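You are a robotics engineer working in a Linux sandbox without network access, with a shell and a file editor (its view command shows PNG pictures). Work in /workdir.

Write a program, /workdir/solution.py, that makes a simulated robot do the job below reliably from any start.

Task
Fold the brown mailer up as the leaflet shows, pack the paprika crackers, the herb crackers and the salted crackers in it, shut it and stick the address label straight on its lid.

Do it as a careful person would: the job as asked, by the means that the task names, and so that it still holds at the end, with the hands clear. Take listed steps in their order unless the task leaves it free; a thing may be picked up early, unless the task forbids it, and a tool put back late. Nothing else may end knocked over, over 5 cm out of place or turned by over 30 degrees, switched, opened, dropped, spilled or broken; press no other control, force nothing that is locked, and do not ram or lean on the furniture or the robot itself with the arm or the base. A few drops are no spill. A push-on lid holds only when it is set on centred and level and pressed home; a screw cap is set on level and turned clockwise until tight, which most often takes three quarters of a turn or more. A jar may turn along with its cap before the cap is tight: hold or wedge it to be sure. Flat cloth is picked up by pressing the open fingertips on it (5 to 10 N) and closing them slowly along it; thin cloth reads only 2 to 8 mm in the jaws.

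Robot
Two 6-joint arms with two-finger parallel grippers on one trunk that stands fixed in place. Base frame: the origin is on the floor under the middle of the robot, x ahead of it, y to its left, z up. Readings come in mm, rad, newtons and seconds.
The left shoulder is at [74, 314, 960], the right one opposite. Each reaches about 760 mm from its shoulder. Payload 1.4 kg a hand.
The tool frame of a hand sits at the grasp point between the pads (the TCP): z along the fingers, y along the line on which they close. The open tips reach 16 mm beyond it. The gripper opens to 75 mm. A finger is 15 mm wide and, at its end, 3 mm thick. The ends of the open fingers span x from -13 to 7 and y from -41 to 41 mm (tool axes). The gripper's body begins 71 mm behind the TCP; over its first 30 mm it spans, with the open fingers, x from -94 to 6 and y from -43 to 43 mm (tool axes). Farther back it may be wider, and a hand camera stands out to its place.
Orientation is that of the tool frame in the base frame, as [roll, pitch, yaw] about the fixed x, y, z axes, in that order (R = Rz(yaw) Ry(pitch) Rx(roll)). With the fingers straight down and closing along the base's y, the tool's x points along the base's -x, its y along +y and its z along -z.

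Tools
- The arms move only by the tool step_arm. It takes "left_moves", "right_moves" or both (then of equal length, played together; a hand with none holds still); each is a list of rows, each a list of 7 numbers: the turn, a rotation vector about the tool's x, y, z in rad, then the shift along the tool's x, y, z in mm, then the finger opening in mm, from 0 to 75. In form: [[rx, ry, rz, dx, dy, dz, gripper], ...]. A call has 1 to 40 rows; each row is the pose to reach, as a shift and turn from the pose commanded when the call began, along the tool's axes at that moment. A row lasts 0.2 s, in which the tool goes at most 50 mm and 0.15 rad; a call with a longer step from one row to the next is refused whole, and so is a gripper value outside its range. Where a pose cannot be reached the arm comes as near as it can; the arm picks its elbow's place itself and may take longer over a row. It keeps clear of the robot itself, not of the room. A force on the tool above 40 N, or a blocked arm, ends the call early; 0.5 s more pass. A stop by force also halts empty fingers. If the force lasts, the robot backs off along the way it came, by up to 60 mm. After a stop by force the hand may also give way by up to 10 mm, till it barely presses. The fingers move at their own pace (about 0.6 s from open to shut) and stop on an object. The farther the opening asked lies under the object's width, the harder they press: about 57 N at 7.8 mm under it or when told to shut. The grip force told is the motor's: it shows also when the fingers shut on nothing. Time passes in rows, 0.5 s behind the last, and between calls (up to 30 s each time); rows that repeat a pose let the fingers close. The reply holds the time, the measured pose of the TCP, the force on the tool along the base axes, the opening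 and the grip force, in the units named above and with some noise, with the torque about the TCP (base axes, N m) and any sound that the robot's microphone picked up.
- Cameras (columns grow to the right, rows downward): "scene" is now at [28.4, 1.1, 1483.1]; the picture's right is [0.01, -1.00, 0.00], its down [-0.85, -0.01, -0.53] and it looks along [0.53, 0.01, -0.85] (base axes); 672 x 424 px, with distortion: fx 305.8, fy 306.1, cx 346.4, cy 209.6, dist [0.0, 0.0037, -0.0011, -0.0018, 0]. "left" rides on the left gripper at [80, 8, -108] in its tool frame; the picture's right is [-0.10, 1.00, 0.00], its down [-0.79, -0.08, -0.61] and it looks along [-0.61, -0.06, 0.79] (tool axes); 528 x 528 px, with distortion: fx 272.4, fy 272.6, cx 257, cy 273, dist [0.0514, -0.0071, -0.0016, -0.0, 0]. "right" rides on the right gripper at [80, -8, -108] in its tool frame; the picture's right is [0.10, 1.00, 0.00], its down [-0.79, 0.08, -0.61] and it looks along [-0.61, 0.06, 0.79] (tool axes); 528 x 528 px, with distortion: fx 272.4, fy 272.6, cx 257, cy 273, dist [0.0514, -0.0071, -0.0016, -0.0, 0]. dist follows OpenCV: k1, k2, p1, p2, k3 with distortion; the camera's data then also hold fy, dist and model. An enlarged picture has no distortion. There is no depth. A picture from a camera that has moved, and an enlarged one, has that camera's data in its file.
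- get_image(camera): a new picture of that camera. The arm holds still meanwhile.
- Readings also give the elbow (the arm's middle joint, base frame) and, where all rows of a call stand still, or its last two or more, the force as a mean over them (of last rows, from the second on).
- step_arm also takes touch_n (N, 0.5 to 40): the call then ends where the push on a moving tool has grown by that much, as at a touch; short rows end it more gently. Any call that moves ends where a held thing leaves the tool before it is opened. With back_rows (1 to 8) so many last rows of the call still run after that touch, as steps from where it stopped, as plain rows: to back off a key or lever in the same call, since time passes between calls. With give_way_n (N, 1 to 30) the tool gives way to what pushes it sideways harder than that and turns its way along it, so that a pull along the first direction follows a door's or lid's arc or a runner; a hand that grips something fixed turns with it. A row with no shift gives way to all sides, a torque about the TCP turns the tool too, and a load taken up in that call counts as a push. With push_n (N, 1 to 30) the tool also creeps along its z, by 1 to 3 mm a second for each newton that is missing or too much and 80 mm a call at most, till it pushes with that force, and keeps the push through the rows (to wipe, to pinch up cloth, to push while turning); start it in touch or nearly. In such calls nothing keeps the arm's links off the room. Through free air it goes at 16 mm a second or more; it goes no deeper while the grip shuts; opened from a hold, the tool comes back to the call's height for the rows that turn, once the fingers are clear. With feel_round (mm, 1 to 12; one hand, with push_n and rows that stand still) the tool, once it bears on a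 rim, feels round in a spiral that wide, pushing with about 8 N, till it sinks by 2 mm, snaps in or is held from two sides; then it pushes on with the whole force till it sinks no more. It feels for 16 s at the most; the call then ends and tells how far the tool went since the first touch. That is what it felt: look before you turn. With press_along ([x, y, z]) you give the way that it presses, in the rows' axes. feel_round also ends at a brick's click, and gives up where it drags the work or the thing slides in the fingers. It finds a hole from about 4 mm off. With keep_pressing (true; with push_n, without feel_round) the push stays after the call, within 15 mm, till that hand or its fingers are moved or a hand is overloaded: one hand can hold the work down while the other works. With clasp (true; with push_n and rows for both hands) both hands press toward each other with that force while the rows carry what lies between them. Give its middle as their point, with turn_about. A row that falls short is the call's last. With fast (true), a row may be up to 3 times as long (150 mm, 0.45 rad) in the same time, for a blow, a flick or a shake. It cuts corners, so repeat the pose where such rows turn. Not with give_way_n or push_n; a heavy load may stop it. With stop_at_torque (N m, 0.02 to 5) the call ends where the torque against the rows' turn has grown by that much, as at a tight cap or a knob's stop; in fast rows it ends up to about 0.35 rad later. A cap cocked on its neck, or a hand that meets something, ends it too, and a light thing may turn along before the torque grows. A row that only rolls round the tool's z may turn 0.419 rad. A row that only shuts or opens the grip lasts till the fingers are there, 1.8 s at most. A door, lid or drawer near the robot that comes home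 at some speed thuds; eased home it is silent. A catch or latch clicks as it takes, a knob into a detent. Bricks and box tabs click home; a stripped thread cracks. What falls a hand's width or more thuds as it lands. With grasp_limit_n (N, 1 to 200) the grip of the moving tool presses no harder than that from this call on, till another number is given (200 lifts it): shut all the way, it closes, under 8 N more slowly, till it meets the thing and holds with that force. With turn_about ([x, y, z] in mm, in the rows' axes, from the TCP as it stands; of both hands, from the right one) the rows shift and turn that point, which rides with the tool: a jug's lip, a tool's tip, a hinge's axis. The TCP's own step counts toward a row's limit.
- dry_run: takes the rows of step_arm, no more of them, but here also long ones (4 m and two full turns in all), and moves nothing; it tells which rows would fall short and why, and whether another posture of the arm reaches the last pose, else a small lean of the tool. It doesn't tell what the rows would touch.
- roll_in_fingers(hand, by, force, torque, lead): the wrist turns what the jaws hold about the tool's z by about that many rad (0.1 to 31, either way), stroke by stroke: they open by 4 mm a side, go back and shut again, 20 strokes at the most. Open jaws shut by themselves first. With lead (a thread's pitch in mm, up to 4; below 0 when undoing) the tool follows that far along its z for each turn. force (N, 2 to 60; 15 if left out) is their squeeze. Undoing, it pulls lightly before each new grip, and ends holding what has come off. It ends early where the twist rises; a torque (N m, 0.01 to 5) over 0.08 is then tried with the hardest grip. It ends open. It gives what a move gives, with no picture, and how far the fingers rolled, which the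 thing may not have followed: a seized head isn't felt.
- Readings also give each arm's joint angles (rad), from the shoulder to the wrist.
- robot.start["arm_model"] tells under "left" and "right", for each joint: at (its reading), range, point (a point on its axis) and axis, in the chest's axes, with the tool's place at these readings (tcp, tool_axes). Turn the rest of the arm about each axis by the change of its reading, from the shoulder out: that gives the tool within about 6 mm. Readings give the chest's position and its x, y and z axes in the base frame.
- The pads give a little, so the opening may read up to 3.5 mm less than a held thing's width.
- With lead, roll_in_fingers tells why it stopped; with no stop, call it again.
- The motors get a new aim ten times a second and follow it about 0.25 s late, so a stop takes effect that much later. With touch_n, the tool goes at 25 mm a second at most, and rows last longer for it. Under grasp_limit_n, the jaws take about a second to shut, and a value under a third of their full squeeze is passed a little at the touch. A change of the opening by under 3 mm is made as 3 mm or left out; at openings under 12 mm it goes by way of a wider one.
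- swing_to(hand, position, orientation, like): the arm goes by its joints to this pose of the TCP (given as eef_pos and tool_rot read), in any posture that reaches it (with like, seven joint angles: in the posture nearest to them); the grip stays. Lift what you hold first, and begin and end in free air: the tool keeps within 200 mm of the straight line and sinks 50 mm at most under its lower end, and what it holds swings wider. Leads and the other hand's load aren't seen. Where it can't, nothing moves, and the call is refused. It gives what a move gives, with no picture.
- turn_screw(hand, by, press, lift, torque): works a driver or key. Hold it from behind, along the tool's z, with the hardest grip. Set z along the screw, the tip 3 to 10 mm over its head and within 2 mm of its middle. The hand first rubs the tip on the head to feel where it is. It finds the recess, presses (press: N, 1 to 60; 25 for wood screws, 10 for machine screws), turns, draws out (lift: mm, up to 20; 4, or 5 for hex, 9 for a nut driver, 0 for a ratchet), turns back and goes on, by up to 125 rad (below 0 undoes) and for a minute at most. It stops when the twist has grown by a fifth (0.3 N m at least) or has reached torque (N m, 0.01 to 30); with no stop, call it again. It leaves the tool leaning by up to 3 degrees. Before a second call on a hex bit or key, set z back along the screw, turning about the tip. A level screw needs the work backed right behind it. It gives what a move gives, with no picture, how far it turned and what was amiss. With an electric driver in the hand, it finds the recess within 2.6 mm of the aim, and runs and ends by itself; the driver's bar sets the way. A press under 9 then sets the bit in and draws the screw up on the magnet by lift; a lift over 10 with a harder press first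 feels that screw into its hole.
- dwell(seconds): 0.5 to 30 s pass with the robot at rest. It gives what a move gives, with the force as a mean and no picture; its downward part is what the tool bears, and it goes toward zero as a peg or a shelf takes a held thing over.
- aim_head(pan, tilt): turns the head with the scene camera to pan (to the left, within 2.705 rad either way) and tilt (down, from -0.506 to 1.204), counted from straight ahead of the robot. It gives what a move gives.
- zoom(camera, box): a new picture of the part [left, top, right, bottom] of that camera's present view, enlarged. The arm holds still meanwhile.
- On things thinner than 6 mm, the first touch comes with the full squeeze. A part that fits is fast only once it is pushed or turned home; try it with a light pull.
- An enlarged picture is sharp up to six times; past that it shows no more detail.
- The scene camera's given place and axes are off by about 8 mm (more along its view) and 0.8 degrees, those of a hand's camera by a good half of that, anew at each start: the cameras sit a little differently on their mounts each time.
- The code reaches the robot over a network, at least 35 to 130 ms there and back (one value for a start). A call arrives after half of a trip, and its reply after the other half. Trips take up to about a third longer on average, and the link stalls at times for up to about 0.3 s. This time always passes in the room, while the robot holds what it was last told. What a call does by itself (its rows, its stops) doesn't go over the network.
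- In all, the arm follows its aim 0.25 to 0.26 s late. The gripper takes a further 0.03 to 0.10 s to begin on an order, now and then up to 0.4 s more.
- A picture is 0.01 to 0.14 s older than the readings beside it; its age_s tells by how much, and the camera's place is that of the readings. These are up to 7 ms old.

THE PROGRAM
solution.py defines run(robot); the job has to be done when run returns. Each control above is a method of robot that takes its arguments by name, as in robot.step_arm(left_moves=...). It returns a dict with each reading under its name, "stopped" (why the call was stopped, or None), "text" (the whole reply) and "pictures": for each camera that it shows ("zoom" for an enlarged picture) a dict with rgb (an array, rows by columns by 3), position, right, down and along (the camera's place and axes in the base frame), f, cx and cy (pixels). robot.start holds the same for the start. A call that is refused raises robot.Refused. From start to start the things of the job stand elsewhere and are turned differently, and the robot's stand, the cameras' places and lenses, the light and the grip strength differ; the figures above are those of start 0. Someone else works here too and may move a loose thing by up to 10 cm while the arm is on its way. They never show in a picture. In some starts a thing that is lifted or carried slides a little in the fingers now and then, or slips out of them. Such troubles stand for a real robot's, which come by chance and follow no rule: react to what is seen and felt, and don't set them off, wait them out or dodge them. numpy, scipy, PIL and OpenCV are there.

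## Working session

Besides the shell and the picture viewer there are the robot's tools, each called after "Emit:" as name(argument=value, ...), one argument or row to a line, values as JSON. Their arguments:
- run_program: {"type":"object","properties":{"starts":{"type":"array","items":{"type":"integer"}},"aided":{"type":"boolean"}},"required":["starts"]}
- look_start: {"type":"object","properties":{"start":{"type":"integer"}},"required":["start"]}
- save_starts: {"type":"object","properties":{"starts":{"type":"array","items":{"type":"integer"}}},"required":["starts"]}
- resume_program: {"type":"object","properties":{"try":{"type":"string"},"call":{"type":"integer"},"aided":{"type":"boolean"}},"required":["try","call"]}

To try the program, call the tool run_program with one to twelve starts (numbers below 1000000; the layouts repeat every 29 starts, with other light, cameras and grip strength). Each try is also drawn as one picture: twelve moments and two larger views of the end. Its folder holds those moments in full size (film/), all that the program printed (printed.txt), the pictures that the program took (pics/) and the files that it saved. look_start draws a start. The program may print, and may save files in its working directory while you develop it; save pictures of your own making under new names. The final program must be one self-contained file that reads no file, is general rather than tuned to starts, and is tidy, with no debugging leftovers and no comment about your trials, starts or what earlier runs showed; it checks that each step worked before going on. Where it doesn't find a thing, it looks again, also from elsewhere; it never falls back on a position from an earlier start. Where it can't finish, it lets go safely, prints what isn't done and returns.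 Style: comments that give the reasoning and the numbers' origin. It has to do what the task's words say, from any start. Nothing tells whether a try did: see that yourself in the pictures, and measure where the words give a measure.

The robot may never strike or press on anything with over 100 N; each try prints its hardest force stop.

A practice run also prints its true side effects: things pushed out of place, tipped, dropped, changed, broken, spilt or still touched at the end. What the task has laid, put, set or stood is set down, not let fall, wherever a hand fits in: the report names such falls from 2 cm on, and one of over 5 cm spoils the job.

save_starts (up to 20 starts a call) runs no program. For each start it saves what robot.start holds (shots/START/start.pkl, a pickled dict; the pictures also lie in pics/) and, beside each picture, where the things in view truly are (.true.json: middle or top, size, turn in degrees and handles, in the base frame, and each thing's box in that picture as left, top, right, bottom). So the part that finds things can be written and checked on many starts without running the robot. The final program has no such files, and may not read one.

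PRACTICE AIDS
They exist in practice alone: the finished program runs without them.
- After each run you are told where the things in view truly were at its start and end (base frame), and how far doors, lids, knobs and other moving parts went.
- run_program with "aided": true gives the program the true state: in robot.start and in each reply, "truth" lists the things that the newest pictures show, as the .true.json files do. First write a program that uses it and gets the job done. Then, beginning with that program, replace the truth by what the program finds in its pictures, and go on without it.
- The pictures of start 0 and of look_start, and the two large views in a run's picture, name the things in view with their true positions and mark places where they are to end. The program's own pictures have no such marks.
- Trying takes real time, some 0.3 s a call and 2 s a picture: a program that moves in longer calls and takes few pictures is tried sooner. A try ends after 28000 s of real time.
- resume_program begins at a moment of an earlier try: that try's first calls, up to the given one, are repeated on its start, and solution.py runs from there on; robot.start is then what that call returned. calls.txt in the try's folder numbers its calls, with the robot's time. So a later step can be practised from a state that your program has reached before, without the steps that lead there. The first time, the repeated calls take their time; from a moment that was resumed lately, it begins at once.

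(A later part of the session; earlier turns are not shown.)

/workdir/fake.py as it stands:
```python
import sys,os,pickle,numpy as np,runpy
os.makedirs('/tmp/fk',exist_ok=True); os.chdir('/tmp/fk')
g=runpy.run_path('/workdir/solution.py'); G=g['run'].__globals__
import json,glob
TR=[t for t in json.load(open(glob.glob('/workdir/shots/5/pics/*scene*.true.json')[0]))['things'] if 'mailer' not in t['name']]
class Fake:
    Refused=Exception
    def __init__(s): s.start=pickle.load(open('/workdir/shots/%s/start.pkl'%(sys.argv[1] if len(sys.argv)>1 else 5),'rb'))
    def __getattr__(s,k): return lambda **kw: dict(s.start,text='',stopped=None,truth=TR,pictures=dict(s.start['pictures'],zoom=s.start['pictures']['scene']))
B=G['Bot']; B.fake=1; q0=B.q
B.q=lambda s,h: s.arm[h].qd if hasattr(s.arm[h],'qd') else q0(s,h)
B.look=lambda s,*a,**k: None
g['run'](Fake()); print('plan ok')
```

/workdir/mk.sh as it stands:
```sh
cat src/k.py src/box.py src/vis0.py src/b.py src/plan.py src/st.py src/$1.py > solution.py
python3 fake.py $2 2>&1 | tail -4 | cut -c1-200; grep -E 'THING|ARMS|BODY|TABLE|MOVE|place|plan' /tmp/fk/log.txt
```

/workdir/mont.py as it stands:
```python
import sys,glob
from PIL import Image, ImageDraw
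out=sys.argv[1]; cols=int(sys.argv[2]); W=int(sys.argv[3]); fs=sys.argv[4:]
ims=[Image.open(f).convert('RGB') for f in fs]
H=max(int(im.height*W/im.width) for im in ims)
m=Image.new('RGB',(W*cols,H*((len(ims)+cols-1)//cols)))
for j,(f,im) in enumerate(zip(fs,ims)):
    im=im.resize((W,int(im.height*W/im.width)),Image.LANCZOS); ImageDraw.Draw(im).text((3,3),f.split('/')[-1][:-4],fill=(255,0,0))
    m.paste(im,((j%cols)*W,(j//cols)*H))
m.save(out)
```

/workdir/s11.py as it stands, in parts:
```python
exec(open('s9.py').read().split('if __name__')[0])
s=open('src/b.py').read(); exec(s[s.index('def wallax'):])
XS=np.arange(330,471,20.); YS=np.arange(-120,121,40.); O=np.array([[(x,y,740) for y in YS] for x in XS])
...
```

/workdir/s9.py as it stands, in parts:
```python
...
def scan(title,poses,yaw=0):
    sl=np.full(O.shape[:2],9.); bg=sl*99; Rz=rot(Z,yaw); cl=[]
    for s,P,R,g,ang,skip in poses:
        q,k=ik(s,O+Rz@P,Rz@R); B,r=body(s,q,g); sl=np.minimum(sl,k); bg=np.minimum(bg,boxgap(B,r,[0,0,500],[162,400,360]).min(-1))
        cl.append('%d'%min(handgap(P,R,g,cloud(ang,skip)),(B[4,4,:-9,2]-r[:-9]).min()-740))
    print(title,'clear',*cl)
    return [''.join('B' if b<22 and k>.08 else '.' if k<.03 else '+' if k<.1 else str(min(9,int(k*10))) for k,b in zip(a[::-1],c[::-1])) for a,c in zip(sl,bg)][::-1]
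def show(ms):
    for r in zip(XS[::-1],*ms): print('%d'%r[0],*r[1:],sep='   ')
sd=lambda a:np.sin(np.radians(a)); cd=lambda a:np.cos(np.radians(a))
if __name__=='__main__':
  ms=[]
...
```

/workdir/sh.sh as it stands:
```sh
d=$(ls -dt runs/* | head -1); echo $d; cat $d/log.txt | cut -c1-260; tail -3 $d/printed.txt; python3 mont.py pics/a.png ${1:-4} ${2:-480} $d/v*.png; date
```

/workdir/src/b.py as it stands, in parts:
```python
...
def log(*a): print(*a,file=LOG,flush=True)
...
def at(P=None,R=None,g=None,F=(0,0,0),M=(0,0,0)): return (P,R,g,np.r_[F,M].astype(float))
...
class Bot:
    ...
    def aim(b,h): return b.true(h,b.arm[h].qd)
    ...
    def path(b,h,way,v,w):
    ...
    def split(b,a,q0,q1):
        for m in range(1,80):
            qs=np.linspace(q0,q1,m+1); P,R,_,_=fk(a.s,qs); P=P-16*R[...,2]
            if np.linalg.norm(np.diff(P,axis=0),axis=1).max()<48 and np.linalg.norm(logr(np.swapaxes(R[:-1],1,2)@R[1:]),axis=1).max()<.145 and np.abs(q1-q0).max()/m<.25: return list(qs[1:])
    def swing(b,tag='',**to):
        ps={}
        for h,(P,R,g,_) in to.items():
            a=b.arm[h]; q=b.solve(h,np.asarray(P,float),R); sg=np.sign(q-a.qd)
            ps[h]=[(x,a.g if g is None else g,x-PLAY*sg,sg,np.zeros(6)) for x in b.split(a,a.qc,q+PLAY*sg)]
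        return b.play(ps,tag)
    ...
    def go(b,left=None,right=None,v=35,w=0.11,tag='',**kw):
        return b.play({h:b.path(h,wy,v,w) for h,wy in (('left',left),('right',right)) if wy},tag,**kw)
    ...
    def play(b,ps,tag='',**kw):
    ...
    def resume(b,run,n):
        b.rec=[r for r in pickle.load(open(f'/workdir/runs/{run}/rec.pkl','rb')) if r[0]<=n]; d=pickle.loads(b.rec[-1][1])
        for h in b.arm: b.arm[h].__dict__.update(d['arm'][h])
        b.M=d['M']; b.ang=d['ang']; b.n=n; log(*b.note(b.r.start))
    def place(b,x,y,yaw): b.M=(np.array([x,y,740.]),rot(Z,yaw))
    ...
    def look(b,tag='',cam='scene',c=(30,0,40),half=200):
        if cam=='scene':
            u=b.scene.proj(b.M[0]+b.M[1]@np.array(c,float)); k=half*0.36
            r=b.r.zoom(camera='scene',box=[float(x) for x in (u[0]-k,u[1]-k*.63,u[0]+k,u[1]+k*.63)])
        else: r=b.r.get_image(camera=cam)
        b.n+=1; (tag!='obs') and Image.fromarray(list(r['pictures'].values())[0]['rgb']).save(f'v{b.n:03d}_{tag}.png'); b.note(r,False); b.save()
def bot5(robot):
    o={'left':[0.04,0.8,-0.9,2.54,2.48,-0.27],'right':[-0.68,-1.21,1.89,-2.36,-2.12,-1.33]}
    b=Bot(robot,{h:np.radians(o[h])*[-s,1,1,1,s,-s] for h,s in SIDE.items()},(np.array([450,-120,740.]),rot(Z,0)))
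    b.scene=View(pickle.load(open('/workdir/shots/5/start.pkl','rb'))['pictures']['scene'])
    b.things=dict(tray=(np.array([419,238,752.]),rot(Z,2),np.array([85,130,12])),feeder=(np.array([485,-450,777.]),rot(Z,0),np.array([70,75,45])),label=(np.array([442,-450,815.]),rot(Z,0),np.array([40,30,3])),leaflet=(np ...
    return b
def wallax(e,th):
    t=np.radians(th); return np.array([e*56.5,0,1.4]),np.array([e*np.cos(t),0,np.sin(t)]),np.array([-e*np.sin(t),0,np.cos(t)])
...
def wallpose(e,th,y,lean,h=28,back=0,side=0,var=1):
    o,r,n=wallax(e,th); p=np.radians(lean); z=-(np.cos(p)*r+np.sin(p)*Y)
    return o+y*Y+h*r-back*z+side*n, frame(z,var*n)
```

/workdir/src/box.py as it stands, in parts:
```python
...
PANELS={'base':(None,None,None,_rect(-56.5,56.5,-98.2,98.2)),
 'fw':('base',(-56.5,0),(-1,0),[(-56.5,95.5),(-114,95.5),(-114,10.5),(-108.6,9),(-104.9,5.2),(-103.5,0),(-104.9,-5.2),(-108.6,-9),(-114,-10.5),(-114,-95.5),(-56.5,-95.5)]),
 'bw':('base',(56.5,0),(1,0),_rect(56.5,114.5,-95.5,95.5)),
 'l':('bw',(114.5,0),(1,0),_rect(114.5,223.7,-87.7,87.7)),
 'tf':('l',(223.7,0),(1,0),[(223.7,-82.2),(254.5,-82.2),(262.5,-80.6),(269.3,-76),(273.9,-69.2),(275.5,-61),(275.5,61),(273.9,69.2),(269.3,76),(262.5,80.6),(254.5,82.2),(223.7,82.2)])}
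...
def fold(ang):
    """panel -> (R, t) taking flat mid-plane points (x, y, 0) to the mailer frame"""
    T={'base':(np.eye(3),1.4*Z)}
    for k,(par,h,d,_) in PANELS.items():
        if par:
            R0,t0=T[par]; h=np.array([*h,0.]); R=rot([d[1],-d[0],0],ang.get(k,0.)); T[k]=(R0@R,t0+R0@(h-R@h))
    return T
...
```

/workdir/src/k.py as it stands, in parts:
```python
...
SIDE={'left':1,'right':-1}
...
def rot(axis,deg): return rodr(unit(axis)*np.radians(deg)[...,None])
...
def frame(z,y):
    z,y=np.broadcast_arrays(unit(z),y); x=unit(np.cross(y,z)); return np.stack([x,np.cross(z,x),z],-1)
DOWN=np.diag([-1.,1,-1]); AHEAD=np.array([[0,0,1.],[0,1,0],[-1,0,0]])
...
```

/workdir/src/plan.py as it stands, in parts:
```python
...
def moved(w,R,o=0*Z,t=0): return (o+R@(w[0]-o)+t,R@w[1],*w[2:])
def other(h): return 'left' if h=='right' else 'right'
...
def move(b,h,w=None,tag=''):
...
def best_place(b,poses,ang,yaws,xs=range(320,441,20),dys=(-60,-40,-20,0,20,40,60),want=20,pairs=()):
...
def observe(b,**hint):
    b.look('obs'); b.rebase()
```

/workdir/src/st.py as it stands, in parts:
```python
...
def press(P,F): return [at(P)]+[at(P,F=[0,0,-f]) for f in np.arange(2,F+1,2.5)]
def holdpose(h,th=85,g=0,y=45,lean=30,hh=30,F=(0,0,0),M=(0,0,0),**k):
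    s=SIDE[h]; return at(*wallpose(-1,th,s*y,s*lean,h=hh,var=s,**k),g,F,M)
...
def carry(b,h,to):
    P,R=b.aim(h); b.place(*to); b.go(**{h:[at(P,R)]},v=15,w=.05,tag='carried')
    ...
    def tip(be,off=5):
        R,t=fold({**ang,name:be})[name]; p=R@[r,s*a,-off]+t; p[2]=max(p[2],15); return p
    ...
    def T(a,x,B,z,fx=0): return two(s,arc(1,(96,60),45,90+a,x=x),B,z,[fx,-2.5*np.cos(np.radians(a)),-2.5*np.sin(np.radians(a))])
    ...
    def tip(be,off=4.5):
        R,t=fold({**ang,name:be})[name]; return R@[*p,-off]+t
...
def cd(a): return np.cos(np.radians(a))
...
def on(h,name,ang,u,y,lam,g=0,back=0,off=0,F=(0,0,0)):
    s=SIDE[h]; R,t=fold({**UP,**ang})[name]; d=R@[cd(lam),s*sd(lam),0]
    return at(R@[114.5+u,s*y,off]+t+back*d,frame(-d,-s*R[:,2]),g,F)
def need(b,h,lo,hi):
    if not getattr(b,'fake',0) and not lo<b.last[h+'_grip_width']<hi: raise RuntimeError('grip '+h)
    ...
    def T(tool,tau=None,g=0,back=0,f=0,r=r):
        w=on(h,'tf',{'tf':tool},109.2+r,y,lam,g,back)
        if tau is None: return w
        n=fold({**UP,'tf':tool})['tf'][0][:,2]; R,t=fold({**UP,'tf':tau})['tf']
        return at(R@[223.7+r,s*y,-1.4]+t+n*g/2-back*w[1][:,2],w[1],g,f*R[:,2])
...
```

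View /workdir/pics/a.png

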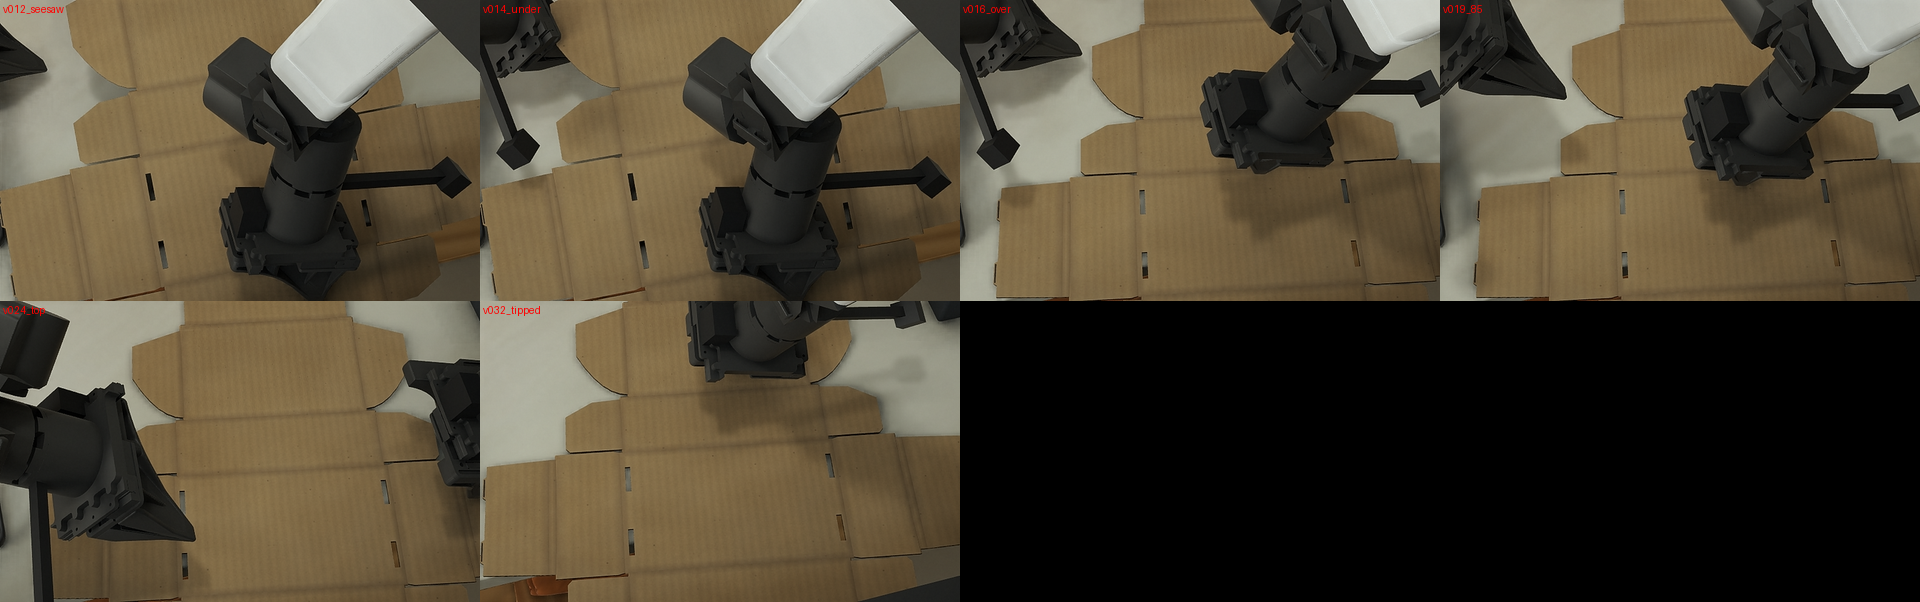

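```bash
cd /workdir; cat > s12.py <<'E'
exec(open('s9.py').read().split('if __name__')[0])
s=open('src/b.py').read(); exec(s[s.index('def wallax'):])
def wing(th,be,psi,s=1,u=62,y=112):
    R,t=fold({'bw':th,'llw':be,'rlw':be})['llw' if s>0 else 'rlw']; d=R@[sd(psi),s*cd(psi),0]
    return R@[114.5+u,s*y,0]+t,frame(-d,-s*R[:,2])
def pitched(PR,p,x):
    o=np.array([x,0,0.]); R=rot(Y,p); return o+R@(PR[0]-o),R@PR[1]
XS=np.arange(290,431,20.); YS=np.arange(-120,121,40.); O=np.array([[(x,y,740) for y in YS] for x in XS])
if __name__=='__main__':
 for yaw in (0,12):
  ms=[]
  for psi in (0,10,20):
    for be in (15,28):
      ms.append(scan(f'fork yaw{yaw} psi{psi} be{be}',[(1,*pitched(wing(0,be,psi),-22,-35),50,dict(bw=0),tuple(k for k in PANELS if k!='base'))],yaw))
  show(ms)
 for yaw in (0,15):
  ms=[]
  for psi in (0,10,20):
    for bs in ((20,20,15,5,-5),(25,25,10,-5,-15)):
      ms.append(scan(f'crank yaw{yaw} psi{psi} be{bs}',[(1,*wing(th,be,psi),3,dict(bw=th,llw=be),('llw',)) for th,be in zip((25,60,88,110,132),bs)],yaw))
  show(ms)
E
python3 s12.py
```

```text
fork yaw0 psi0 be15 clear 56
fork yaw0 psi0 be28 clear 66
fork yaw0 psi10 be15 clear 59
fork yaw0 psi10 be28 clear 66
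fork yaw0 psi20 be15 clear 59
fork yaw0 psi20 be28 clear 65
430   ...2233   .134443   .......   .......   .......   .......
410   ..22233   1444555   .......   .......   .......   .......
390   .122233   4444556   .....11   ..+2332   .......   .......
370   .222233   4444556   ...+223   .234554   .......   .......
350   +222234   4444556   ..12223   1344555   .......   ...+++.
330   1222234   4444556   ..22233   2444555   .....+1   ..13333
310   1222234   4444556   .+22233   3444555   ....233   .124555
290   2222234   4444566   .122233   3444555   ...1333   +235555
fork yaw12 psi0 be15 clear 56
fork yaw12 psi0 be28 clear 66
fork yaw12 psi10 be15 clear 59
fork yaw12 psi10 be28 clear 66
fork yaw12 psi20 be15 clear 59
fork yaw12 psi20 be28 clear 67
430   2223345   4455667   ..22334   1355566   .......   .....++
410   2223345   4455667   .222334   4455566   ....123   ..12333
390   2223345   4455667   .222334   4455566   ...2333   .235555
370   2223345   4455667   1222334   4445566   ..13333   1355555
350   2223345   4455677   1222334   4445566   ..23333   2355556
330   2223445   4455677   2222334   4445566   .+33333   2455556
310   2223445   4445678   2222334   4445566   .133333   3555556
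290   2223455   4445677   2222334   4445567   .233333   3555556
crank yaw0 psi0 be(20, 20, 15, 5, -5) clear 24 24 24 9 8
crank yaw0 psi0 be(25, 25, 10, -5, -15) clear 24 24 24 16 20
crank yaw0 psi10 be(20, 20, 15, 5, -5) clear 22 22 22 22 18
crank yaw0 psi10 be(25, 25, 10, -5, -15) clear 22 22 22 22 22
crank yaw0 psi20 be(20, 20, 15, 5, -5) clear 20 20 20 20 20
crank yaw0 psi20 be(25, 25, 10, -5, -15) clear 20 20 20 20 20
430   .......   .....+2   .......   .......   .......   .......
410   .......   .....11   .......   .......   .......   .......
390   .......   .....+1   ...+222   ....123   .......   .......
370   .......   ......+   ...1222   ....233   .......   .......
350   .......   .......   ...1211   ....234   .......   ...+111
330   .......   .......   ...11++   ....234   ...1112   ...2333
310   .......   .......   ...11..   ....233   ..1++12   ...2223
290   .......   .......   ...+...   ....222   ..+..+B   ...1112
crank yaw15 psi0 be(20, 20, 15, 5, -5) clear 24 24 24 9 8
crank yaw15 psi0 be(25, 25, 10, -5, -15) clear 24 24 24 16 20
crank yaw15 psi10 be(20, 20, 15, 5, -5) clear 22 22 22 22 18
crank yaw15 psi10 be(25, 25, 10, -5, -15) clear 22 22 22 22 22
crank yaw15 psi20 be(20, 20, 15, 5, -5) clear 20 20 20 20 20
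crank yaw15 psi20 be(25, 25, 10, -5, -15) clear 20 20 20 20 20
430   .......   .......   .221+++   ..23444   ...1223   ..13344
410   .......   .......   .22....   ..23333   ..11222   .232334
390   .......   .......   .11....   ..22233   .+++112   .222234
370   .......   .......   .1+....   ..21122   ....++1   .111123
350   .......   .......   .1.....   ..1+112   ......1   .1++113
330   .......   .......   .......   ..+.+11   ......+   .+..+12
310   .......   .......   .......   .....+B   .......   .+...+B
290   .......   .......   .......   .......   .......   ......B
```

```bash
cd /workdir; cat > src/e30.py <<'E'
def wingpose(h,th,be,g=0,back=0,l=0,f=0,m=0,down=0,psi=15):
    w=on(h,h[0]+'lw',{'bw':th,'l':l,h[0]+'lw':be},62,112,90-psi,g,back); return at(*w[:3],f*wallax(1,th)[2]-down*Z,-m*Y)
def raise_back(b,h):
    o=other(h); s=SIDE[h]; C,Rm=b.M; E=Rm.T@[b.edge-C[0],0,0]; tip=lambda w,a: moved(w,rot(Rm.T@Y,-a),E)
    R=rot(Y,22)@rot(X,s*15)@rot(Z,s*90)@DOWN; S=lambda a,up=0: at(tip(at([-98,-s*30,2.8],R),a)[0]+up*Z,R,0,[0,0,-1.2*(a>0)])
    W=lambda *a,**k: wingpose(h,*a,**k); hinge=wallax(1,0)[0]; front=np.array([-114,0,0.])
    move(b,h,tip(W(0,28,60,back=60),22)); move(b,o,S(0,40)); b.go(**{o:[S(0,8)]},v=15); b.go(**{o:[S(0),S(11),S(21)]},v=5,tag='seesaw')
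    b.go(**{h:[tip(W(0,28,60),22)]+[tip(W(0,28),22)]*4},v=20,tag='grip'); need(b,h,1.5,4); b.look('grip',half=260)
    b.go(**{o:[S(15,15),S(0,60)]},v=20,tag='off')
    H=np.array([8,-s*40,3.]); RH=rot(X,s*28)@rot(Z,s*90)@DOWN; up=lambda w,p: moved(w,rot(Y,-p),front)
    CR=((60,25),(88,10),(110,-3),(132,-12)); F=lambda p,**k: moved(holdpose(o,0,y=60,lean=42,**k),rot(Y,p),hinge)
    to=best_place(b,[(h,up(W(0,28),15))]+[(h,W(*x)) for x in ((35,28),(24,28))+CR]+[(o,F(36,g=56,back=60)),(o,F(36))],dict(bw=20),range(-20,21,5)); P,R=b.aim(o); P=b.M[0]+b.M[1]@P; b.place(*to)
    b.go(**{h:[up(W(0,28),15)],o:[at(b.M[1].T@(P-b.M[0])+40*Z),at(H+80*Z,RH)]},v=20,tag='carry'); b.look('carry',half=260)
    b.go(**{o:[at(H+38*Z)]},v=15)
    b.go(**{o:[at(up(at(H,RH),p)[0],F=[0,0,-f]) for p,f in ((12,1),(8,3),(4,4),(0,5),(0,9),(0,13))],h:[up(W(th,28,f=f,m=.08*f),p) for p,th,f in ((15,0,0),(10,10,1),(5,21,1),(0,33,1))]},v=10,tag='hold'); b.look('hold',half=260)
    b.go(**{h:[W(*x,l=4,f=1,m=.08) for x in CR[:2]]},tag='88'); b.look('88',half=260)
    b.go(**{h:[W(88,10,l=4,m=.15,down=4)],o:[at(H),at(H+[-40,-s*40,70]),at(H+[-90,-s*130,130])]},tag='leave')
    b.go(**{h:[W(*x,l=4,m=.15,down=4) for x in CR[2:]]},tag='top'); b.look('top',half=260)
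    b.go(**{h:[W(*x,down=1) for x in ((110,-3),(88,10),(60,25),(24,28))]},tag='tipped'); b.look('tipped',half=260)
    b.play({o:b.path(o,[at(*b.aim(o),56)],35,.1)}); b.swing(**{o:F(36,g=56,back=60)}); b.go(**{o:[F(36,g=56)]},v=20); b.look('fork',half=260); b.go(**{o:[F(36)]*4},tag='grip'); need(b,o,1.5,4)
    b.go(**{h:[W(24,28,24)]*2+[W(24,28,24,back=70)]},v=25,tag='loose'); b.ang.update(bw=24); move(b,h); b.ang.update(bw=62)
def raise_front(b,h,y=60,lean=42,top=134):
    hinge=wallax(1,0)[0]; W=lambda p,th,**k: moved(holdpose(h,th,y=y,lean=lean,**k),rot(Y,p),hinge); H=lambda th,**k: W(0,th,**k)
    b.go(**{h:[W(p,th,M=[0,.2,0]) for p,th in ((28,20),(19,40),(10,60),(0,80))]},v=20,tag='lower'); b.look('lower',half=260)
    carry(b,h,best_place(b,[(h,H(th)) for th in (80,110,top)],dict(fw=80,bw=62),range(-50,51,5)))
    b.go(**{h:[H(th,F=[0,0,-2.5],M=[0,.2,0]) for th in np.linspace(90,top,5)]},tag='crank'); b.look('crank',half=260)
    b.go(**{h:[H(th) for th in np.linspace(top,76,5)[1:]]},tag='back'); b.go(**{h:[H(76,g=30)]*3},tag='open'); b.look('end',half=260)
def run(robot):
    b=bot5(robot); b.resume('075_start5',7)
    raise_back(b,'left'); raise_front(b,'right'); log(b.ang)
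E
bash mk.sh e30; cat /tmp/fk/log.txt | cut -c1-200
```

```text
plan ok
place [440. -59.  15.] way=10 ik7=16 tray=806
place [ 440. -119.  -30.] way=12

11 seesaw R e0,0,0 F0,0,0 g75.0 | NEAR r:fw -2@5
12 grip L e0,0,0 F0,0,1 g75.0 |
13 off R e0,0,0 F0,0,0 g75.0 | NEAR r:fw -0@0
place [440. -59.  15.] way=10 ik7=16 tray=806
14 carry L e0,0,0 F0,0,1 g75.0 R e0,0,0 F0,0,0 g75.0 |
16 hold L e0,0,0 F0,0,1 g75.0 R e0,0,0 F0,0,0 g75.0 | NEAR r:base 2@4
17 88 L e0,0,0 F0,0,1 g75.0 |
18 leave L e0,0,0 F0,0,1 g75.0 R e0,0,0 F0,0,0 g75.0 | NEAR r:base 2@0
19 top L e0,0,0 F0,0,1 g75.0 |
20 tipped L e0,0,0 F0,0,1 g75.0 |
24 grip R e0,0,0 F0,0,0 g75.0 |
25 loose L e0,0,0 F0,0,1 g75.0 |
27 lower R e0,0,0 F0,0,0 g75.0 |
place [ 440. -119.  -30.] way=12
28 carried R e0,0,0 F0,0,0 g75.0 | NEAR r:rbe 4@0
29 crank R e0,0,0 F0,0,0 g75.0 |
30 back R e0,0,0 F0,0,0 g75.0 |
31 open R e0,0,0 F0,0,0 g75.0 |
{'lbe': 0.0, 'liw': 0.1, 'lwt': -0.1, 'low': 0.0, 'llw': 0.0, 'lfe': -0.0, 'bw': 62, 'l': -0.0, 'rfe': -0.0, 'riw': 0.0, 'rwt': -0.1, 'rbe': 0.0, 'row': 0.0, 'rlw': 0.0}
```

```bash
cd /workdir; cat > s13.py <<'E'
exec(open('s12.py').read().split('if __name__')[0]+open('s12.py').read().split('if __name__')[1].split(':',1)[1] if 0 else open('s12.py').read().rsplit('if __name__',1)[0])
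XS=np.arange(330,471,20.); YS=np.arange(-120,121,40.); O=np.array([[(x,y,740) for y in YS] for x in XS])
ALL=tuple(k for k in PANELS if k!='base')
for yaw in (-15,0):
 for var in (1,-1):
  ms=[]
  for p in (36,50):
    for lean in (30,42,55):
      ms.append(scan(f'yaw{yaw} var{var} p{p} lean{lean}',[(1,*pitched(wallpose(-1,0,60,lean,h=30,var=var,back=k),p,56.5),56,dict(bw=0),ALL) for k in (0,50)],yaw))
  show(ms)
E
python3 s13.py | grep -v clear
```

```text
470   2223345   .133345   ..+3455   2356778   .134677   ..+3467
450   1112345   .122334   ..+3445   2356678   .135677   ..+3467
430   1+11234   .111234   ..+3334   2455678   .135667   ..+3567
410   +.++134   .111123   ..+2233   2444567   .134556   ..+3566
390   ...+123   .+.+113   ...1123   2334567   .144456   ..+3455
370   ....BBB   ....+12   ...++12   2333456   .133345   ..+3445
350   ....+BB   .....BB   .....BB   2223356   .122345   ..+3334
330   .....BB   .....+B   ......B   1122345   .122234   ..12233
470   5444432   4455433   3333443   7765432   5665432   4444443
450   4433332   4455433   3333443   7764332   5565432   4444532
430   4322332   4444432   3333433   7654322   5565432   4444432
410   3221222   4433332   3333432   6554321   5565432   4444432
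390   2111122   4332232   3333432   5544321   5555322   4444432
370   21+++11   4321122   3333332   4433321   5554321   4444432
350   1+...+1   3211112   3333222   3333211   5443321   4444421
330   +.....B   21+.++1   3322111   322221+   4333321   4444321
470   +112356   1+12245   2212233   4456789   4445567   2445566
450   .+12346   ..+1234   1111223   3445679   4344567   2444456
430   ..+1346   ...+134   1+.+122   3344578   3333456   1333345
410   ...1245   ....123   +...+12   2334568   2223456   1222334
390   ...BBBB   ....+BB   .....BB   2233567   2122345   +211234
370   ...+BBB   ....+BB   .....+B   1223457   1112245   +111123
350   ...+BBB   .....BB   ......B   1123457   ++11234   .+++123
330   ...+BBB   .....BB   ......B   +112456   ..+1234   ....+12
470   111211+   3322211   3443211   53221+.   64321+.   44321++
450   1++11++   221221+   3432211   4321+..   54321+.   44321+.
430   +..+1+.   211111+   3321111   3321+..   54321+.   44321+.
410   ....+..   1+++11+   321++++   3221+..   43321..   44321+.
390   ....+..   +...+++   32+....   2221...   3221+..   44321..
370   .......   +....+.   21.....   111+...   2211+..   4321+..
350   .......   .......   1B.....   1+++...   21++...   3211+..
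330   .......   .......   B......   +.+....   1+.....   211++..
```

```bash
cd /workdir; python3 - <<'E'
s=open('src/e30.py').read()
s=s.replace("F=lambda p,**k: moved(holdpose(o,0,y=60,lean=42,**k),rot(Y,p),hinge)","F=lambda p,**k: moved(holdpose(o,20,y=60,lean=38,side=-12,**k),rot(Y,p),hinge)")
s=s.replace("def raise_front(b,h,y=60,lean=42,top=134)","def raise_front(b,h,y=60,lean=38,top=134)").replace("((28,20),(19,40),(10,60),(0,80))","((30,30),(20,45),(10,62),(0,80))")
open('src/e30.py','w').write(s)
E
bash mk.sh e30
```

```text
plan ok
place [ 360. -139.    5.] way=3 ik7=89 ik8=89
place [ 360. -139.   -5.]
```

Emit:
resume_program(
  try="075_start5",
  call=7,
  aided=true,
)

```text
start 5: the program ran to its end; ended at 74 s after 34 calls; force stops 0; side effects: none; picture: runs/076_start5/film.png
truly, at the start (base frame, mm): brown mailer middle [450.0, -120.0, 741.0], turned -90.0 degrees; paprika crackers middle [415.0, 313.0, 753.0], turned -174.0 degrees; brown mailer inside top [454.0, -120.0, 743.0], turned -90.0 degrees; herb crackers middle [419.0, 238.0, 753.0], turned 179.0 degrees; salted crackers middle [422.0, 163.0, 753.0], turned -175.0 degrees; address label middle [442.0, -450.0, 815.0], turned -90.0 degrees; brown mailer right front ear middle [366.0, -240.0, 741.0], turned to -0.0 degrees (shut 90.0, open 0.0); brown mailer front wall middle [365.0, -120.0, 741.0], turned to 0.0 degrees (shut 90.0, open 0.0); brown mailer right outer wall middle [450.0, -248.0, 741.0], turned to -0.0 degrees (shut 90.0, open 0.0); brown mailer right wall top middle [450.0, -280.0, 741.0], turned to 0.0 degrees (shut 90.0, open 0.0); brown mailer right inner wall middle [450.0, -312.0, 741.0], turned to 0.0 degrees (shut 90.0, open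 0.0); brown mailer left front ear middle [366.0, 0.0, 741.0], turned to -0.0 degrees (shut 90.0, open 0.0); brown mailer right back ear middle [534.0, -240.0, 741.0], turned to 0.0 degrees (shut 90.0, open 0.0); brown mailer back wall middle [536.0, -120.0, 741.0], turned to -0.0 degrees (shut 90.0, open 0.0); brown mailer left outer wall middle [450.0, 8.0, 741.0], turned to -0.0 degrees (shut 90.0, open 0.0); brown mailer left wall top middle [450.0, 40.0, 741.0], turned to 0.0 degrees (shut 90.0, open 0.0)
truly, at the end (base frame, mm): brown mailer middle [358.0, -157.0, 741.0], turned -94.0 degrees; paprika crackers middle [415.0, 313.0, 753.0], turned -175.0 degrees; brown mailer inside top [362.0, -157.0, 743.0], turned -94.0 degrees; herb crackers middle [419.0, 238.0, 753.0], turned 178.0 degrees; salted crackers middle [422.0, 163.0, 753.0], turned -176.0 degrees; address label middle [442.0, -450.0, 815.0], turned -90.0 degrees; brown mailer front wall middle [291.0, -152.0, 768.0], turned to 67.8 degrees (shut 90.0, open 0.0); brown mailer right front ear middle [282.0, -271.0, 767.0], turned to -0.6 degrees (shut 90.0, open 0.0); brown mailer right outer wall middle [349.0, -284.0, 742.0], turned to 0.7 degrees (shut 90.0, open 0.0); brown mailer right wall top middle [346.0, -316.0, 742.0], turned to 1.2 degrees (shut 90.0, open 0.0); brown mailer right inner wall middle [344.0, -348.0, 744.0], turned to 1.1 degrees (shut 90.0, open 0.0); brown mailer back wall middle [442.0, -163.0, 751.0], turned to 19.6 degrees (shut 90.0, open 0.0); brown mailer right back ear middle [432.0, -282.0, 751.0], turned to 1.3 degrees (shut 90.0, open 0.0); brown mailer left front ear middle [301.0, -32.0, 767.0], turned to 0.0 degrees (shut 90.0, open 0.0); brown mailer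 left outer wall middle [368.0, -29.0, 742.0], turned to 0.0 degrees (shut 90.0, open 0.0); brown mailer lid middle [499.0, -167.0, 807.0], turned to 37.9 degrees (shut 90.0, open 0.0)
truly, parts that move: brown mailer right front ear turns from 90 (shut) to 0 (open) degrees: -0 at the start, -5 to 1.7 on the way, -0.6 at the end; brown mailer front wall turns from 90 (shut) to 0 (open) degrees: 0 at the start, -2.7 to 131.3 on the way, 67.8 at the end; brown mailer right outer wall turns from 90 (shut) to 0 (open) degrees: -0 at the start, -0 to 5.9 on the way, 0.7 at the end; brown mailer right wall top turns from 90 (shut) to 0 (open) degrees: 0 at the start, -0.1 to 1.3 on the way, 1.2 at the end; brown mailer right inner wall turns from 90 (shut) to 0 (open) degrees: 0 at the start, 0 to 1.1 on the way, 1.1 at the end; brown mailer left front ear turns from 90 (shut) to 0 (open) degrees: -0 at the start, -0 to -0 on the way, 0 at the end; brown mailer right back ear turns from 90 (shut) to 0 (open) degrees: 0 at the start, 0 to 4.2 on the way, 1.3 at the end; brown mailer back wall turns from 90 (shut) to 0 (open) degrees: -0 at the start, -2.5 to 40.2 on the way, 19.6 at the end
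```

```bash
cd /workdir; bash sh.sh 4 480
```

```text
runs/076_start5

11 seesaw R e-1,-1,-2 F-1,-1,1 g0.0 | box=-6,0,18,-2,24
12 grip L e-2,0,-2 F-1,0,1 g2.1 | box=-11,-1,16,-3,24 fw=-3 llw=28
14 off R e2,0,0 F-1,0,-1 g0.0 | box=-12,-1,17,-2,21
place [ 360. -139.    5.] way=3 ik7=89 ik8=89
15 carry L e-9,-1,-4 F-4,0,1 g2.1 R e0,0,-1 F-3,0,0 g0.0 | box=-24,0,26,3,13 llw=23 row=3
18 hold L e-6,1,-10 F1,0,0 g2.1 R e-5,0,1 F-3,1,18 g0.0 | box=-22,2,1,3,0 bw=20 l=10 llw=29
20 88 L e4,6,-6 F5,-2,-1 g2.7 | box=-35,-5,4,12,2 bw=40 l=42 llw=8 the right forearm leant on something, up to 8 N
22 leave L e-2,5,-9 F1,0,1 g2.1 R e1,0,0 F0,0,-1 g0.0 | box=-32,-8,4,13,1 l=50 llw=3 the right forearm leant on something, up to 8 N
23 top L e5,4,-5 F1,0,3 g2.1 | box=-67,1,1,7,0 bw=36 l=100 llw=-13
25 tipped L e-2,0,-3 F-2,0,1 g2.1 | box=0,-13,53,6,32 bw=20 l=36 llw=22
31 grip R e4,-1,1 F0,0,1 g2.3 | box=0,-12,51,6,35 bw=27 fw=20 l=30
32 loose L e1,0,-2 F2,0,1 g24.1 | box=-2,-12,48,9,37 bw=30 fw=17 llw=6 rbe=4
34 lower R e4,2,2 F0,1,2 g2.1 | box=3,-13,17,7,8 bw=22 fw=72 l=36 rfe=-5 row=6
place [ 360. -139.   -5.]
36 carried R e13,1,7 F1,0,1 g2.1 | box=13,-12,19,-2,10 fw=67
37 crank R e4,-2,0 F-1,0,2 g2.1 | box=16,-22,8,-9,4 fw=131
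39 back R e0,-2,1 F1,0,-1 g2.1 | box=0,-18,16,-4,6 fw=71 rfe=-1 row=2
40 open R e1,-2,1 F0,-1,-1 g30.2 | box=0,-18,1,-4,0 fw=68
{'lbe': 0.0, 'liw': 0.1, 'lwt': -0.1, 'low': 0.0, 'llw': 6.0, 'lfe': 0.0, 'bw': 19.6, 'l': 37.9, 'rfe': -0.6, 'riw': 1.1, 'rwt': 1.2, 'rbe': 1.3, 'row': 0.7, 'rlw': 0.0, 'fw': 67.8, 'tf': -1.3}
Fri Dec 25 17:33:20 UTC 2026
```

View /workdir/pics/a.png

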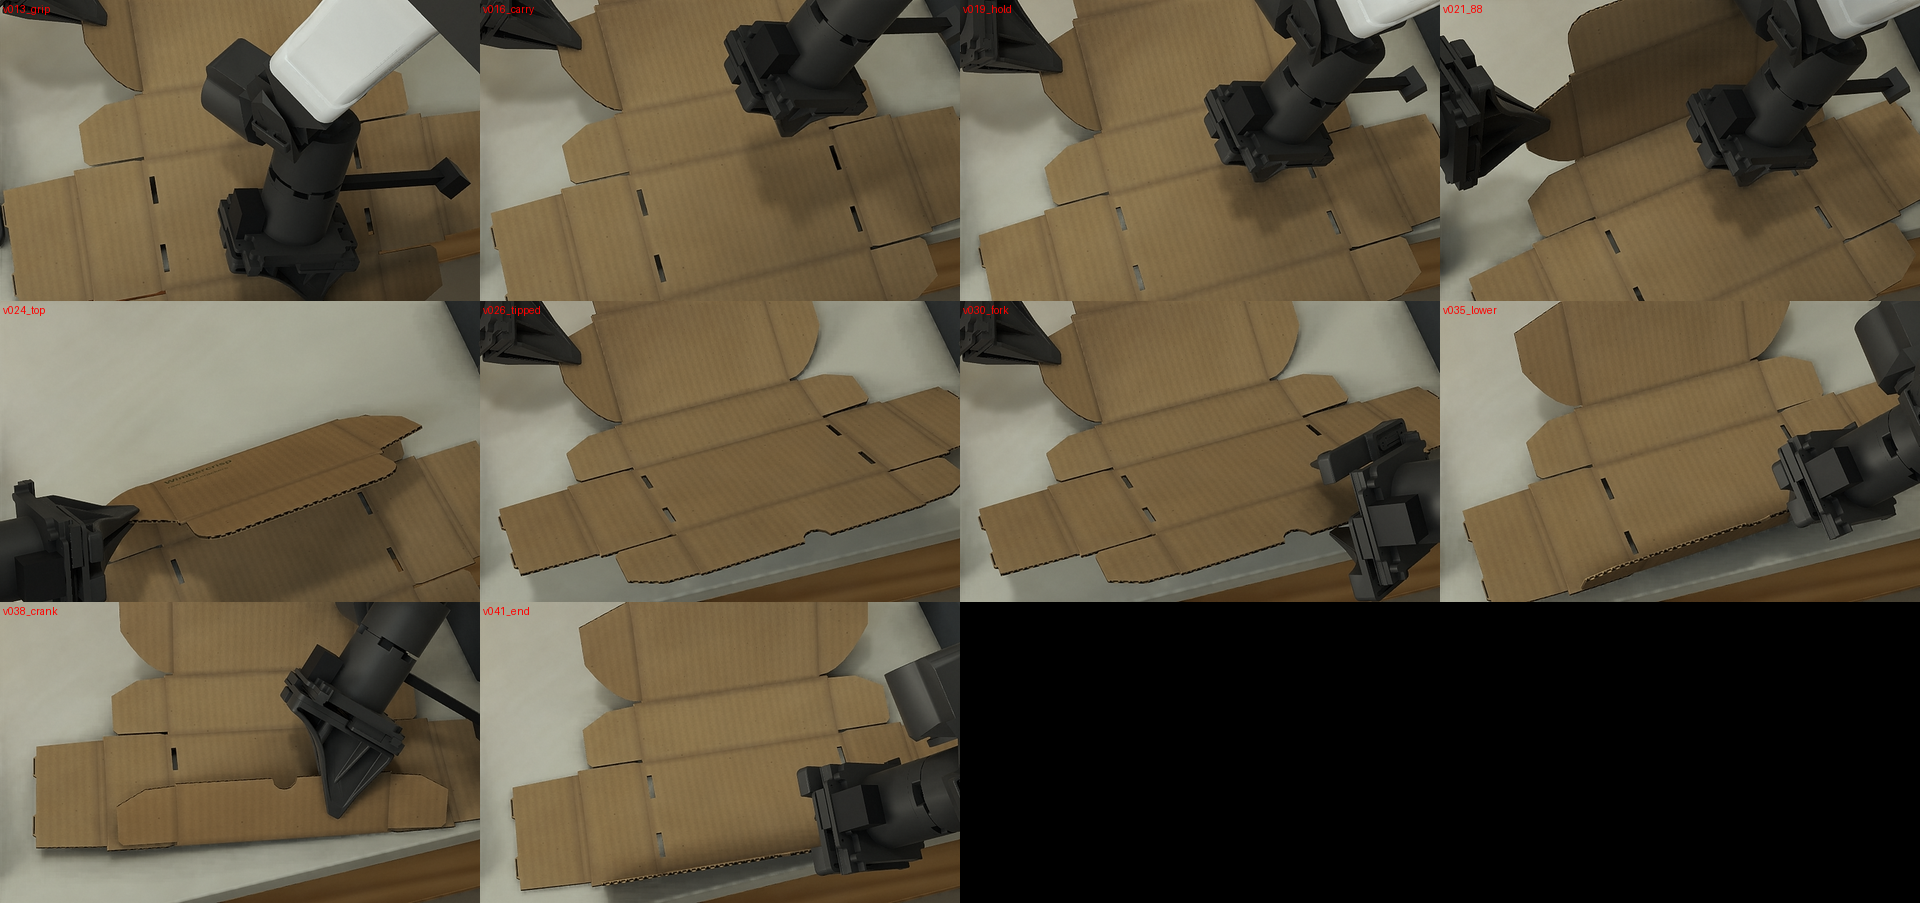

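```bash
cd /workdir; python3 - <<'E'
s=open('src/e30.py').read()
a=s.index("    b.go(**{h:[W(*x,l=4,f=1,m=.08)"); z=s.index("    b.play({o:b.path(o,[at(*b.aim(o),56)]")
s=s[:a]+'''    def K(th,be,f=1.4,g=24,y=85,u=80):
        w=W(th,be); c,r,n=wallax(1,th); return at(c+(58+u)*r+s*y*Y+(g/2-1.4-(y-86)*0)*n,w[1],g,f*n)
    b.go(**{h:[W(33,28,24),K(36,24,y=100)]},tag='loose'); observe(b)
    b.go(**{h:[K(60,18),K(90,8)]},tag='88'); b.look('88',half=260); b.go(**{h:[K(65,15,.5),K(42,22,0)]},tag='back')
    H2=np.array([-5,-s*180,3.]); R2=rot(X,s*25)@rot(Z,s*90)@DOWN
    b.go(**{o:[at(b.aim(o)[0]),at(H+20*Z),at(H2+20*Z,R2,64),at(H2+8*Z)]},tag='shift'); b.go(**{o:press(H2,15)},v=4,tag='hold')
    b.go(**{h:[K(65,15,.7,y=75),K(90,5,y=70),K(115,-3,y=70),K(139,-8,y=70)]},tag='top'); b.look('top',half=260)
    b.go(**{h:[K(115,-3,.7),K(90,8,.3),K(60,20,0,36,y=105)]},tag='back'); b.go(**{o:[at(H2),at(H2+50*Z,g=56)]},v=20,tag='off'); observe(b)
    t0=b.ang['bw'] if not getattr(b,'fake',0) else 62
    b.go(**{h:[W(t0,20,36)]+[W(t0,20)]*3},tag='grip'); need(b,h,1.5,4); b.go(**{o:[at(H2+[-60,0,120])]})
    b.go(**{h:[W(*x,down=1) for x in ((45,25),(t0-39,28))]},tag='tipped'); b.look('tipped',half=260)
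'''+s[z:]
s=s.replace("H=np.array([8,-s*40,3.]); RH=rot(X,s*28)@rot(Z,s*90)@DOWN","H=np.array([0,-s*25,3.]); RH=rot(Y,-18)@rot(X,s*25)@rot(Z,s*90)@DOWN")
s=s.replace("b.resume('075_start5',7)","b.resume('075_start5',7)").replace("W(24,28,24)]*2+[W(24,28,24,back=70)","W(t0-39,28,24)]*2+[W(t0-39,28,24,back=70)")
open('src/e30.py','w').write(s)
E
bash mk.sh e30
```

```text
plan ok
place [ 360. -139.    5.] way=3 ik7=89 ik8=89
21 hold R e0,0,0 F0,0,1 g75.0 | THING label 7@2/9 NEAR r:riw 4@0
24 off R e0,0,0 F0,0,1 g75.0 | THING label 7@2/6 NEAR r:riw 4@0
place [ 360. -139.   -5.]
```

Emit:
resume_program(
  try="075_start5",
  call=7,
  aided=true,
)

```text
start 5: the program crashed; ended at 58 s after 24 calls; force stops 0; side effects: none; picture: runs/077_start5/film.png
truly, at the start (base frame, mm): brown mailer middle [450.0, -120.0, 741.0], turned -90.0 degrees; paprika crackers middle [415.0, 313.0, 753.0], turned -174.0 degrees; brown mailer inside top [454.0, -120.0, 743.0], turned -90.0 degrees; herb crackers middle [419.0, 238.0, 753.0], turned 179.0 degrees; salted crackers middle [422.0, 163.0, 753.0], turned -175.0 degrees; address label middle [442.0, -450.0, 815.0], turned -90.0 degrees; brown mailer right front ear middle [366.0, -240.0, 741.0], turned to -0.0 degrees (shut 90.0, open 0.0); brown mailer front wall middle [365.0, -120.0, 741.0], turned to 0.0 degrees (shut 90.0, open 0.0); brown mailer right outer wall middle [450.0, -248.0, 741.0], turned to -0.0 degrees (shut 90.0, open 0.0); brown mailer right wall top middle [450.0, -280.0, 741.0], turned to 0.0 degrees (shut 90.0, open 0.0); brown mailer right inner wall middle [450.0, -312.0, 741.0], turned to 0.0 degrees (shut 90.0, open 0.0); brown mailer left front ear middle [366.0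, 0.0, 741.0], turned to -0.0 degrees (shut 90.0, open 0.0); brown mailer right back ear middle [534.0, -240.0, 741.0], turned to 0.0 degrees (shut 90.0, open 0.0); brown mailer back wall middle [536.0, -120.0, 741.0], turned to -0.0 degrees (shut 90.0, open 0.0); brown mailer left outer wall middle [450.0, 8.0, 741.0], turned to -0.0 degrees (shut 90.0, open 0.0); brown mailer left wall top middle [450.0, 40.0, 741.0], turned to 0.0 degrees (shut 90.0, open 0.0)
truly, at the end (base frame, mm): brown mailer middle [343.0, -139.0, 742.0], turned -88.0 degrees; paprika crackers middle [415.0, 313.0, 753.0], turned -175.0 degrees; brown mailer inside top [347.0, -139.0, 743.0], turned -88.0 degrees; herb crackers middle [419.0, 238.0, 753.0], turned 178.0 degrees; salted crackers middle [422.0, 163.0, 753.0], turned -176.0 degrees; address label middle [442.0, -450.0, 815.0], turned -90.0 degrees; brown mailer right inner wall middle [348.0, -330.0, 742.0], turned to 0.3 degrees (shut 90.0, open 0.0); brown mailer right wall top middle [347.0, -299.0, 742.0], turned to -0.2 degrees (shut 90.0, open 0.0); brown mailer right outer wall middle [346.0, -266.0, 742.0], turned to -0.1 degrees (shut 90.0, open 0.0); brown mailer left lid wing middle [508.0, -31.0, 769.0], turned to 37.7 degrees (shut 90.0, open 0.0); brown mailer right front ear middle [262.0, -261.0, 742.0], turned to 0.7 degrees (shut 90.0, open 0.0); brown mailer left back ear middle [424.0, -17.0, 745.0], turned to 0.0 degrees (shut 90.0, open 0.0); brown mailer right back ear middle [430.0, -256.0, 746.0], turned to 0.0 degrees (shut 90.0, open 0.0); brown mailer left outer wall middle [339.0, -11.0, 742.0], turned to 0.0 degrees (shut 90.0, open 0.0); brown mailer back wall middle [428.0, -137.0, 746.0],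 turned to 8.6 degrees (shut 90.0, open 0.0); brown mailer lid middle [511.0, -134.0, 756.0], turned to -1.4 degrees (shut 90.0, open 0.0)
truly, parts that move: brown mailer right front ear turns from 90 (shut) to 0 (open) degrees: -0 at the start, -0 to 2 on the way, 0.7 at the end; brown mailer front wall turns from 90 (shut) to 0 (open) degrees: 0 at the start, -3.1 to 0 on the way, -1 at the end; brown mailer right outer wall turns from 90 (shut) to 0 (open) degrees: -0 at the start, -0.1 to 2.7 on the way, -0.1 at the end; brown mailer right wall top turns from 90 (shut) to 0 (open) degrees: 0 at the start, -0.2 to 0.9 on the way, -0.2 at the end; brown mailer right inner wall turns from 90 (shut) to 0 (open) degrees: 0 at the start, 0 to 0.7 on the way, 0.3 at the end; brown mailer left front ear turns from 90 (shut) to 0 (open) degrees: -0 at the start, -0 to -0 on the way, 0 at the end; brown mailer right back ear turns from 90 (shut) to 0 (open) degrees: 0 at the start, 0 to 0 on the way, 0 at the end; brown mailer back wall turns from 90 (shut) to 0 (open) degrees: -0 at the start, -2.6 to 21.8 on the way, 8.6 at the end
Traceback (most recent call last):
  File "solution.py", line 624, in run
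    raise_back(b,'left'); raise_front(b,'right'); log(b.ang)
    ~~~~~~~~~~^^^^^^^^^^
  File "solution.py", line 612, in raise_back
    b.go(**{h:[W(t0,20,36)]+[W(t0,20)]*3},tag='grip'); need(b,h,1.5,4); b.go(**{o:[at(H2+[-60,0,120])]})
    ~~~~^^^^^^^^^^^^^^^^^^^^^^^^^^^^^^^^^^^^^^^^^^^^^
  File "solution.py", line 174, in go
    return b.play({h:b.path(h,wy,v,w) for h,wy in (('left',left),('right',right)) if wy},tag,**kw)
                     ~~~~~~^^^^^^^^^^
  File "solution.py", line 155, in path
    q1=b.solve(h,P+(P1-P)*k/n,R@rodr(rv*k/n)); sg=np.clip(sg+(q1-q)/np.radians(0.08),-1,1); q=q1; Wk=W+(W1-W)*k/n
  File "solution.py", line 147, in solve
    if sl<0.01: raise RuntimeError(f'unreachable {h} {P} {np.degrees(q)}')
                ^^^^^^^^^^^^^^^^^^^^^^^^^^^^^^^^^^^^^^^^^^^^^^^^^^^^^^^^^^
RuntimeError: unreachable left [173.8 110.4  28.1] [-17.4  91.6 -67.7  49.9 -67.6 -14. ]
```

```bash
cd /workdir; bash sh.sh 4 480
```

```text
runs/077_start5

11 seesaw R e-1,-1,-2 F-1,0,1 g0.0 | box=-6,0,18,-2,24
12 grip L e-3,0,-3 F0,0,0 g2.1 | box=-11,-1,16,-3,24 bw=-3 fw=-3 llw=28
14 off R e2,0,0 F0,0,0 g0.0 | box=-12,-1,17,-2,21
place [ 360. -139.    5.] way=3 ik7=89 ik8=89
15 carry L e-9,-1,-4 F-3,1,0 g2.1 R e-1,1,-1 F1,1,0 g0.0 | box=-24,1,26,3,13 bw=0 llw=23 row=3
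18 hold L e-5,0,-8 F2,-2,0 g2.1 R e-8,-1,0 F-6,-2,24 g0.0 | box=-21,1,1,2,0 bw=22 l=9 llw=29
20 loose L e-7,4,-8 F0,1,-2 g24.3 |
21 rebase [ 341. -140.] 1.0
22 88 L e-9,-1,-5 F1,-1,-1 g24.1 | box=0,0,1,1,0 bw=7 l=-2
24 back L e1,0,0 F-2,0,0 g24.1 | llw=38
25 shift R e-1,-1,-2 F-1,1,1 g63.4 |
26 hold R e-2,-2,0 F1,0,18 g63.4 | row=0
27 top L e-8,3,-13 F1,0,0 g24.1 |
29 back L e0,1,0 F-1,1,0 g36.1 |
30 off R e1,-1,1 F0,0,-1 g56.4 |
31 rebase [ 343. -139.] 2.0
    if sl<0.01: raise RuntimeError(f'unreachable {h} {P} {np.degrees(q)}')
                ^^^^^^^^^^^^^^^^^^^^^^^^^^^^^^^^^^^^^^^^^^^^^^^^^^^^^^^^^^
RuntimeError: unreachable left [173.8 110.4  28.1] [-17.4  91.6 -67.7  49.9 -67.6 -14. ]
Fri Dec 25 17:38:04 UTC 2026
```

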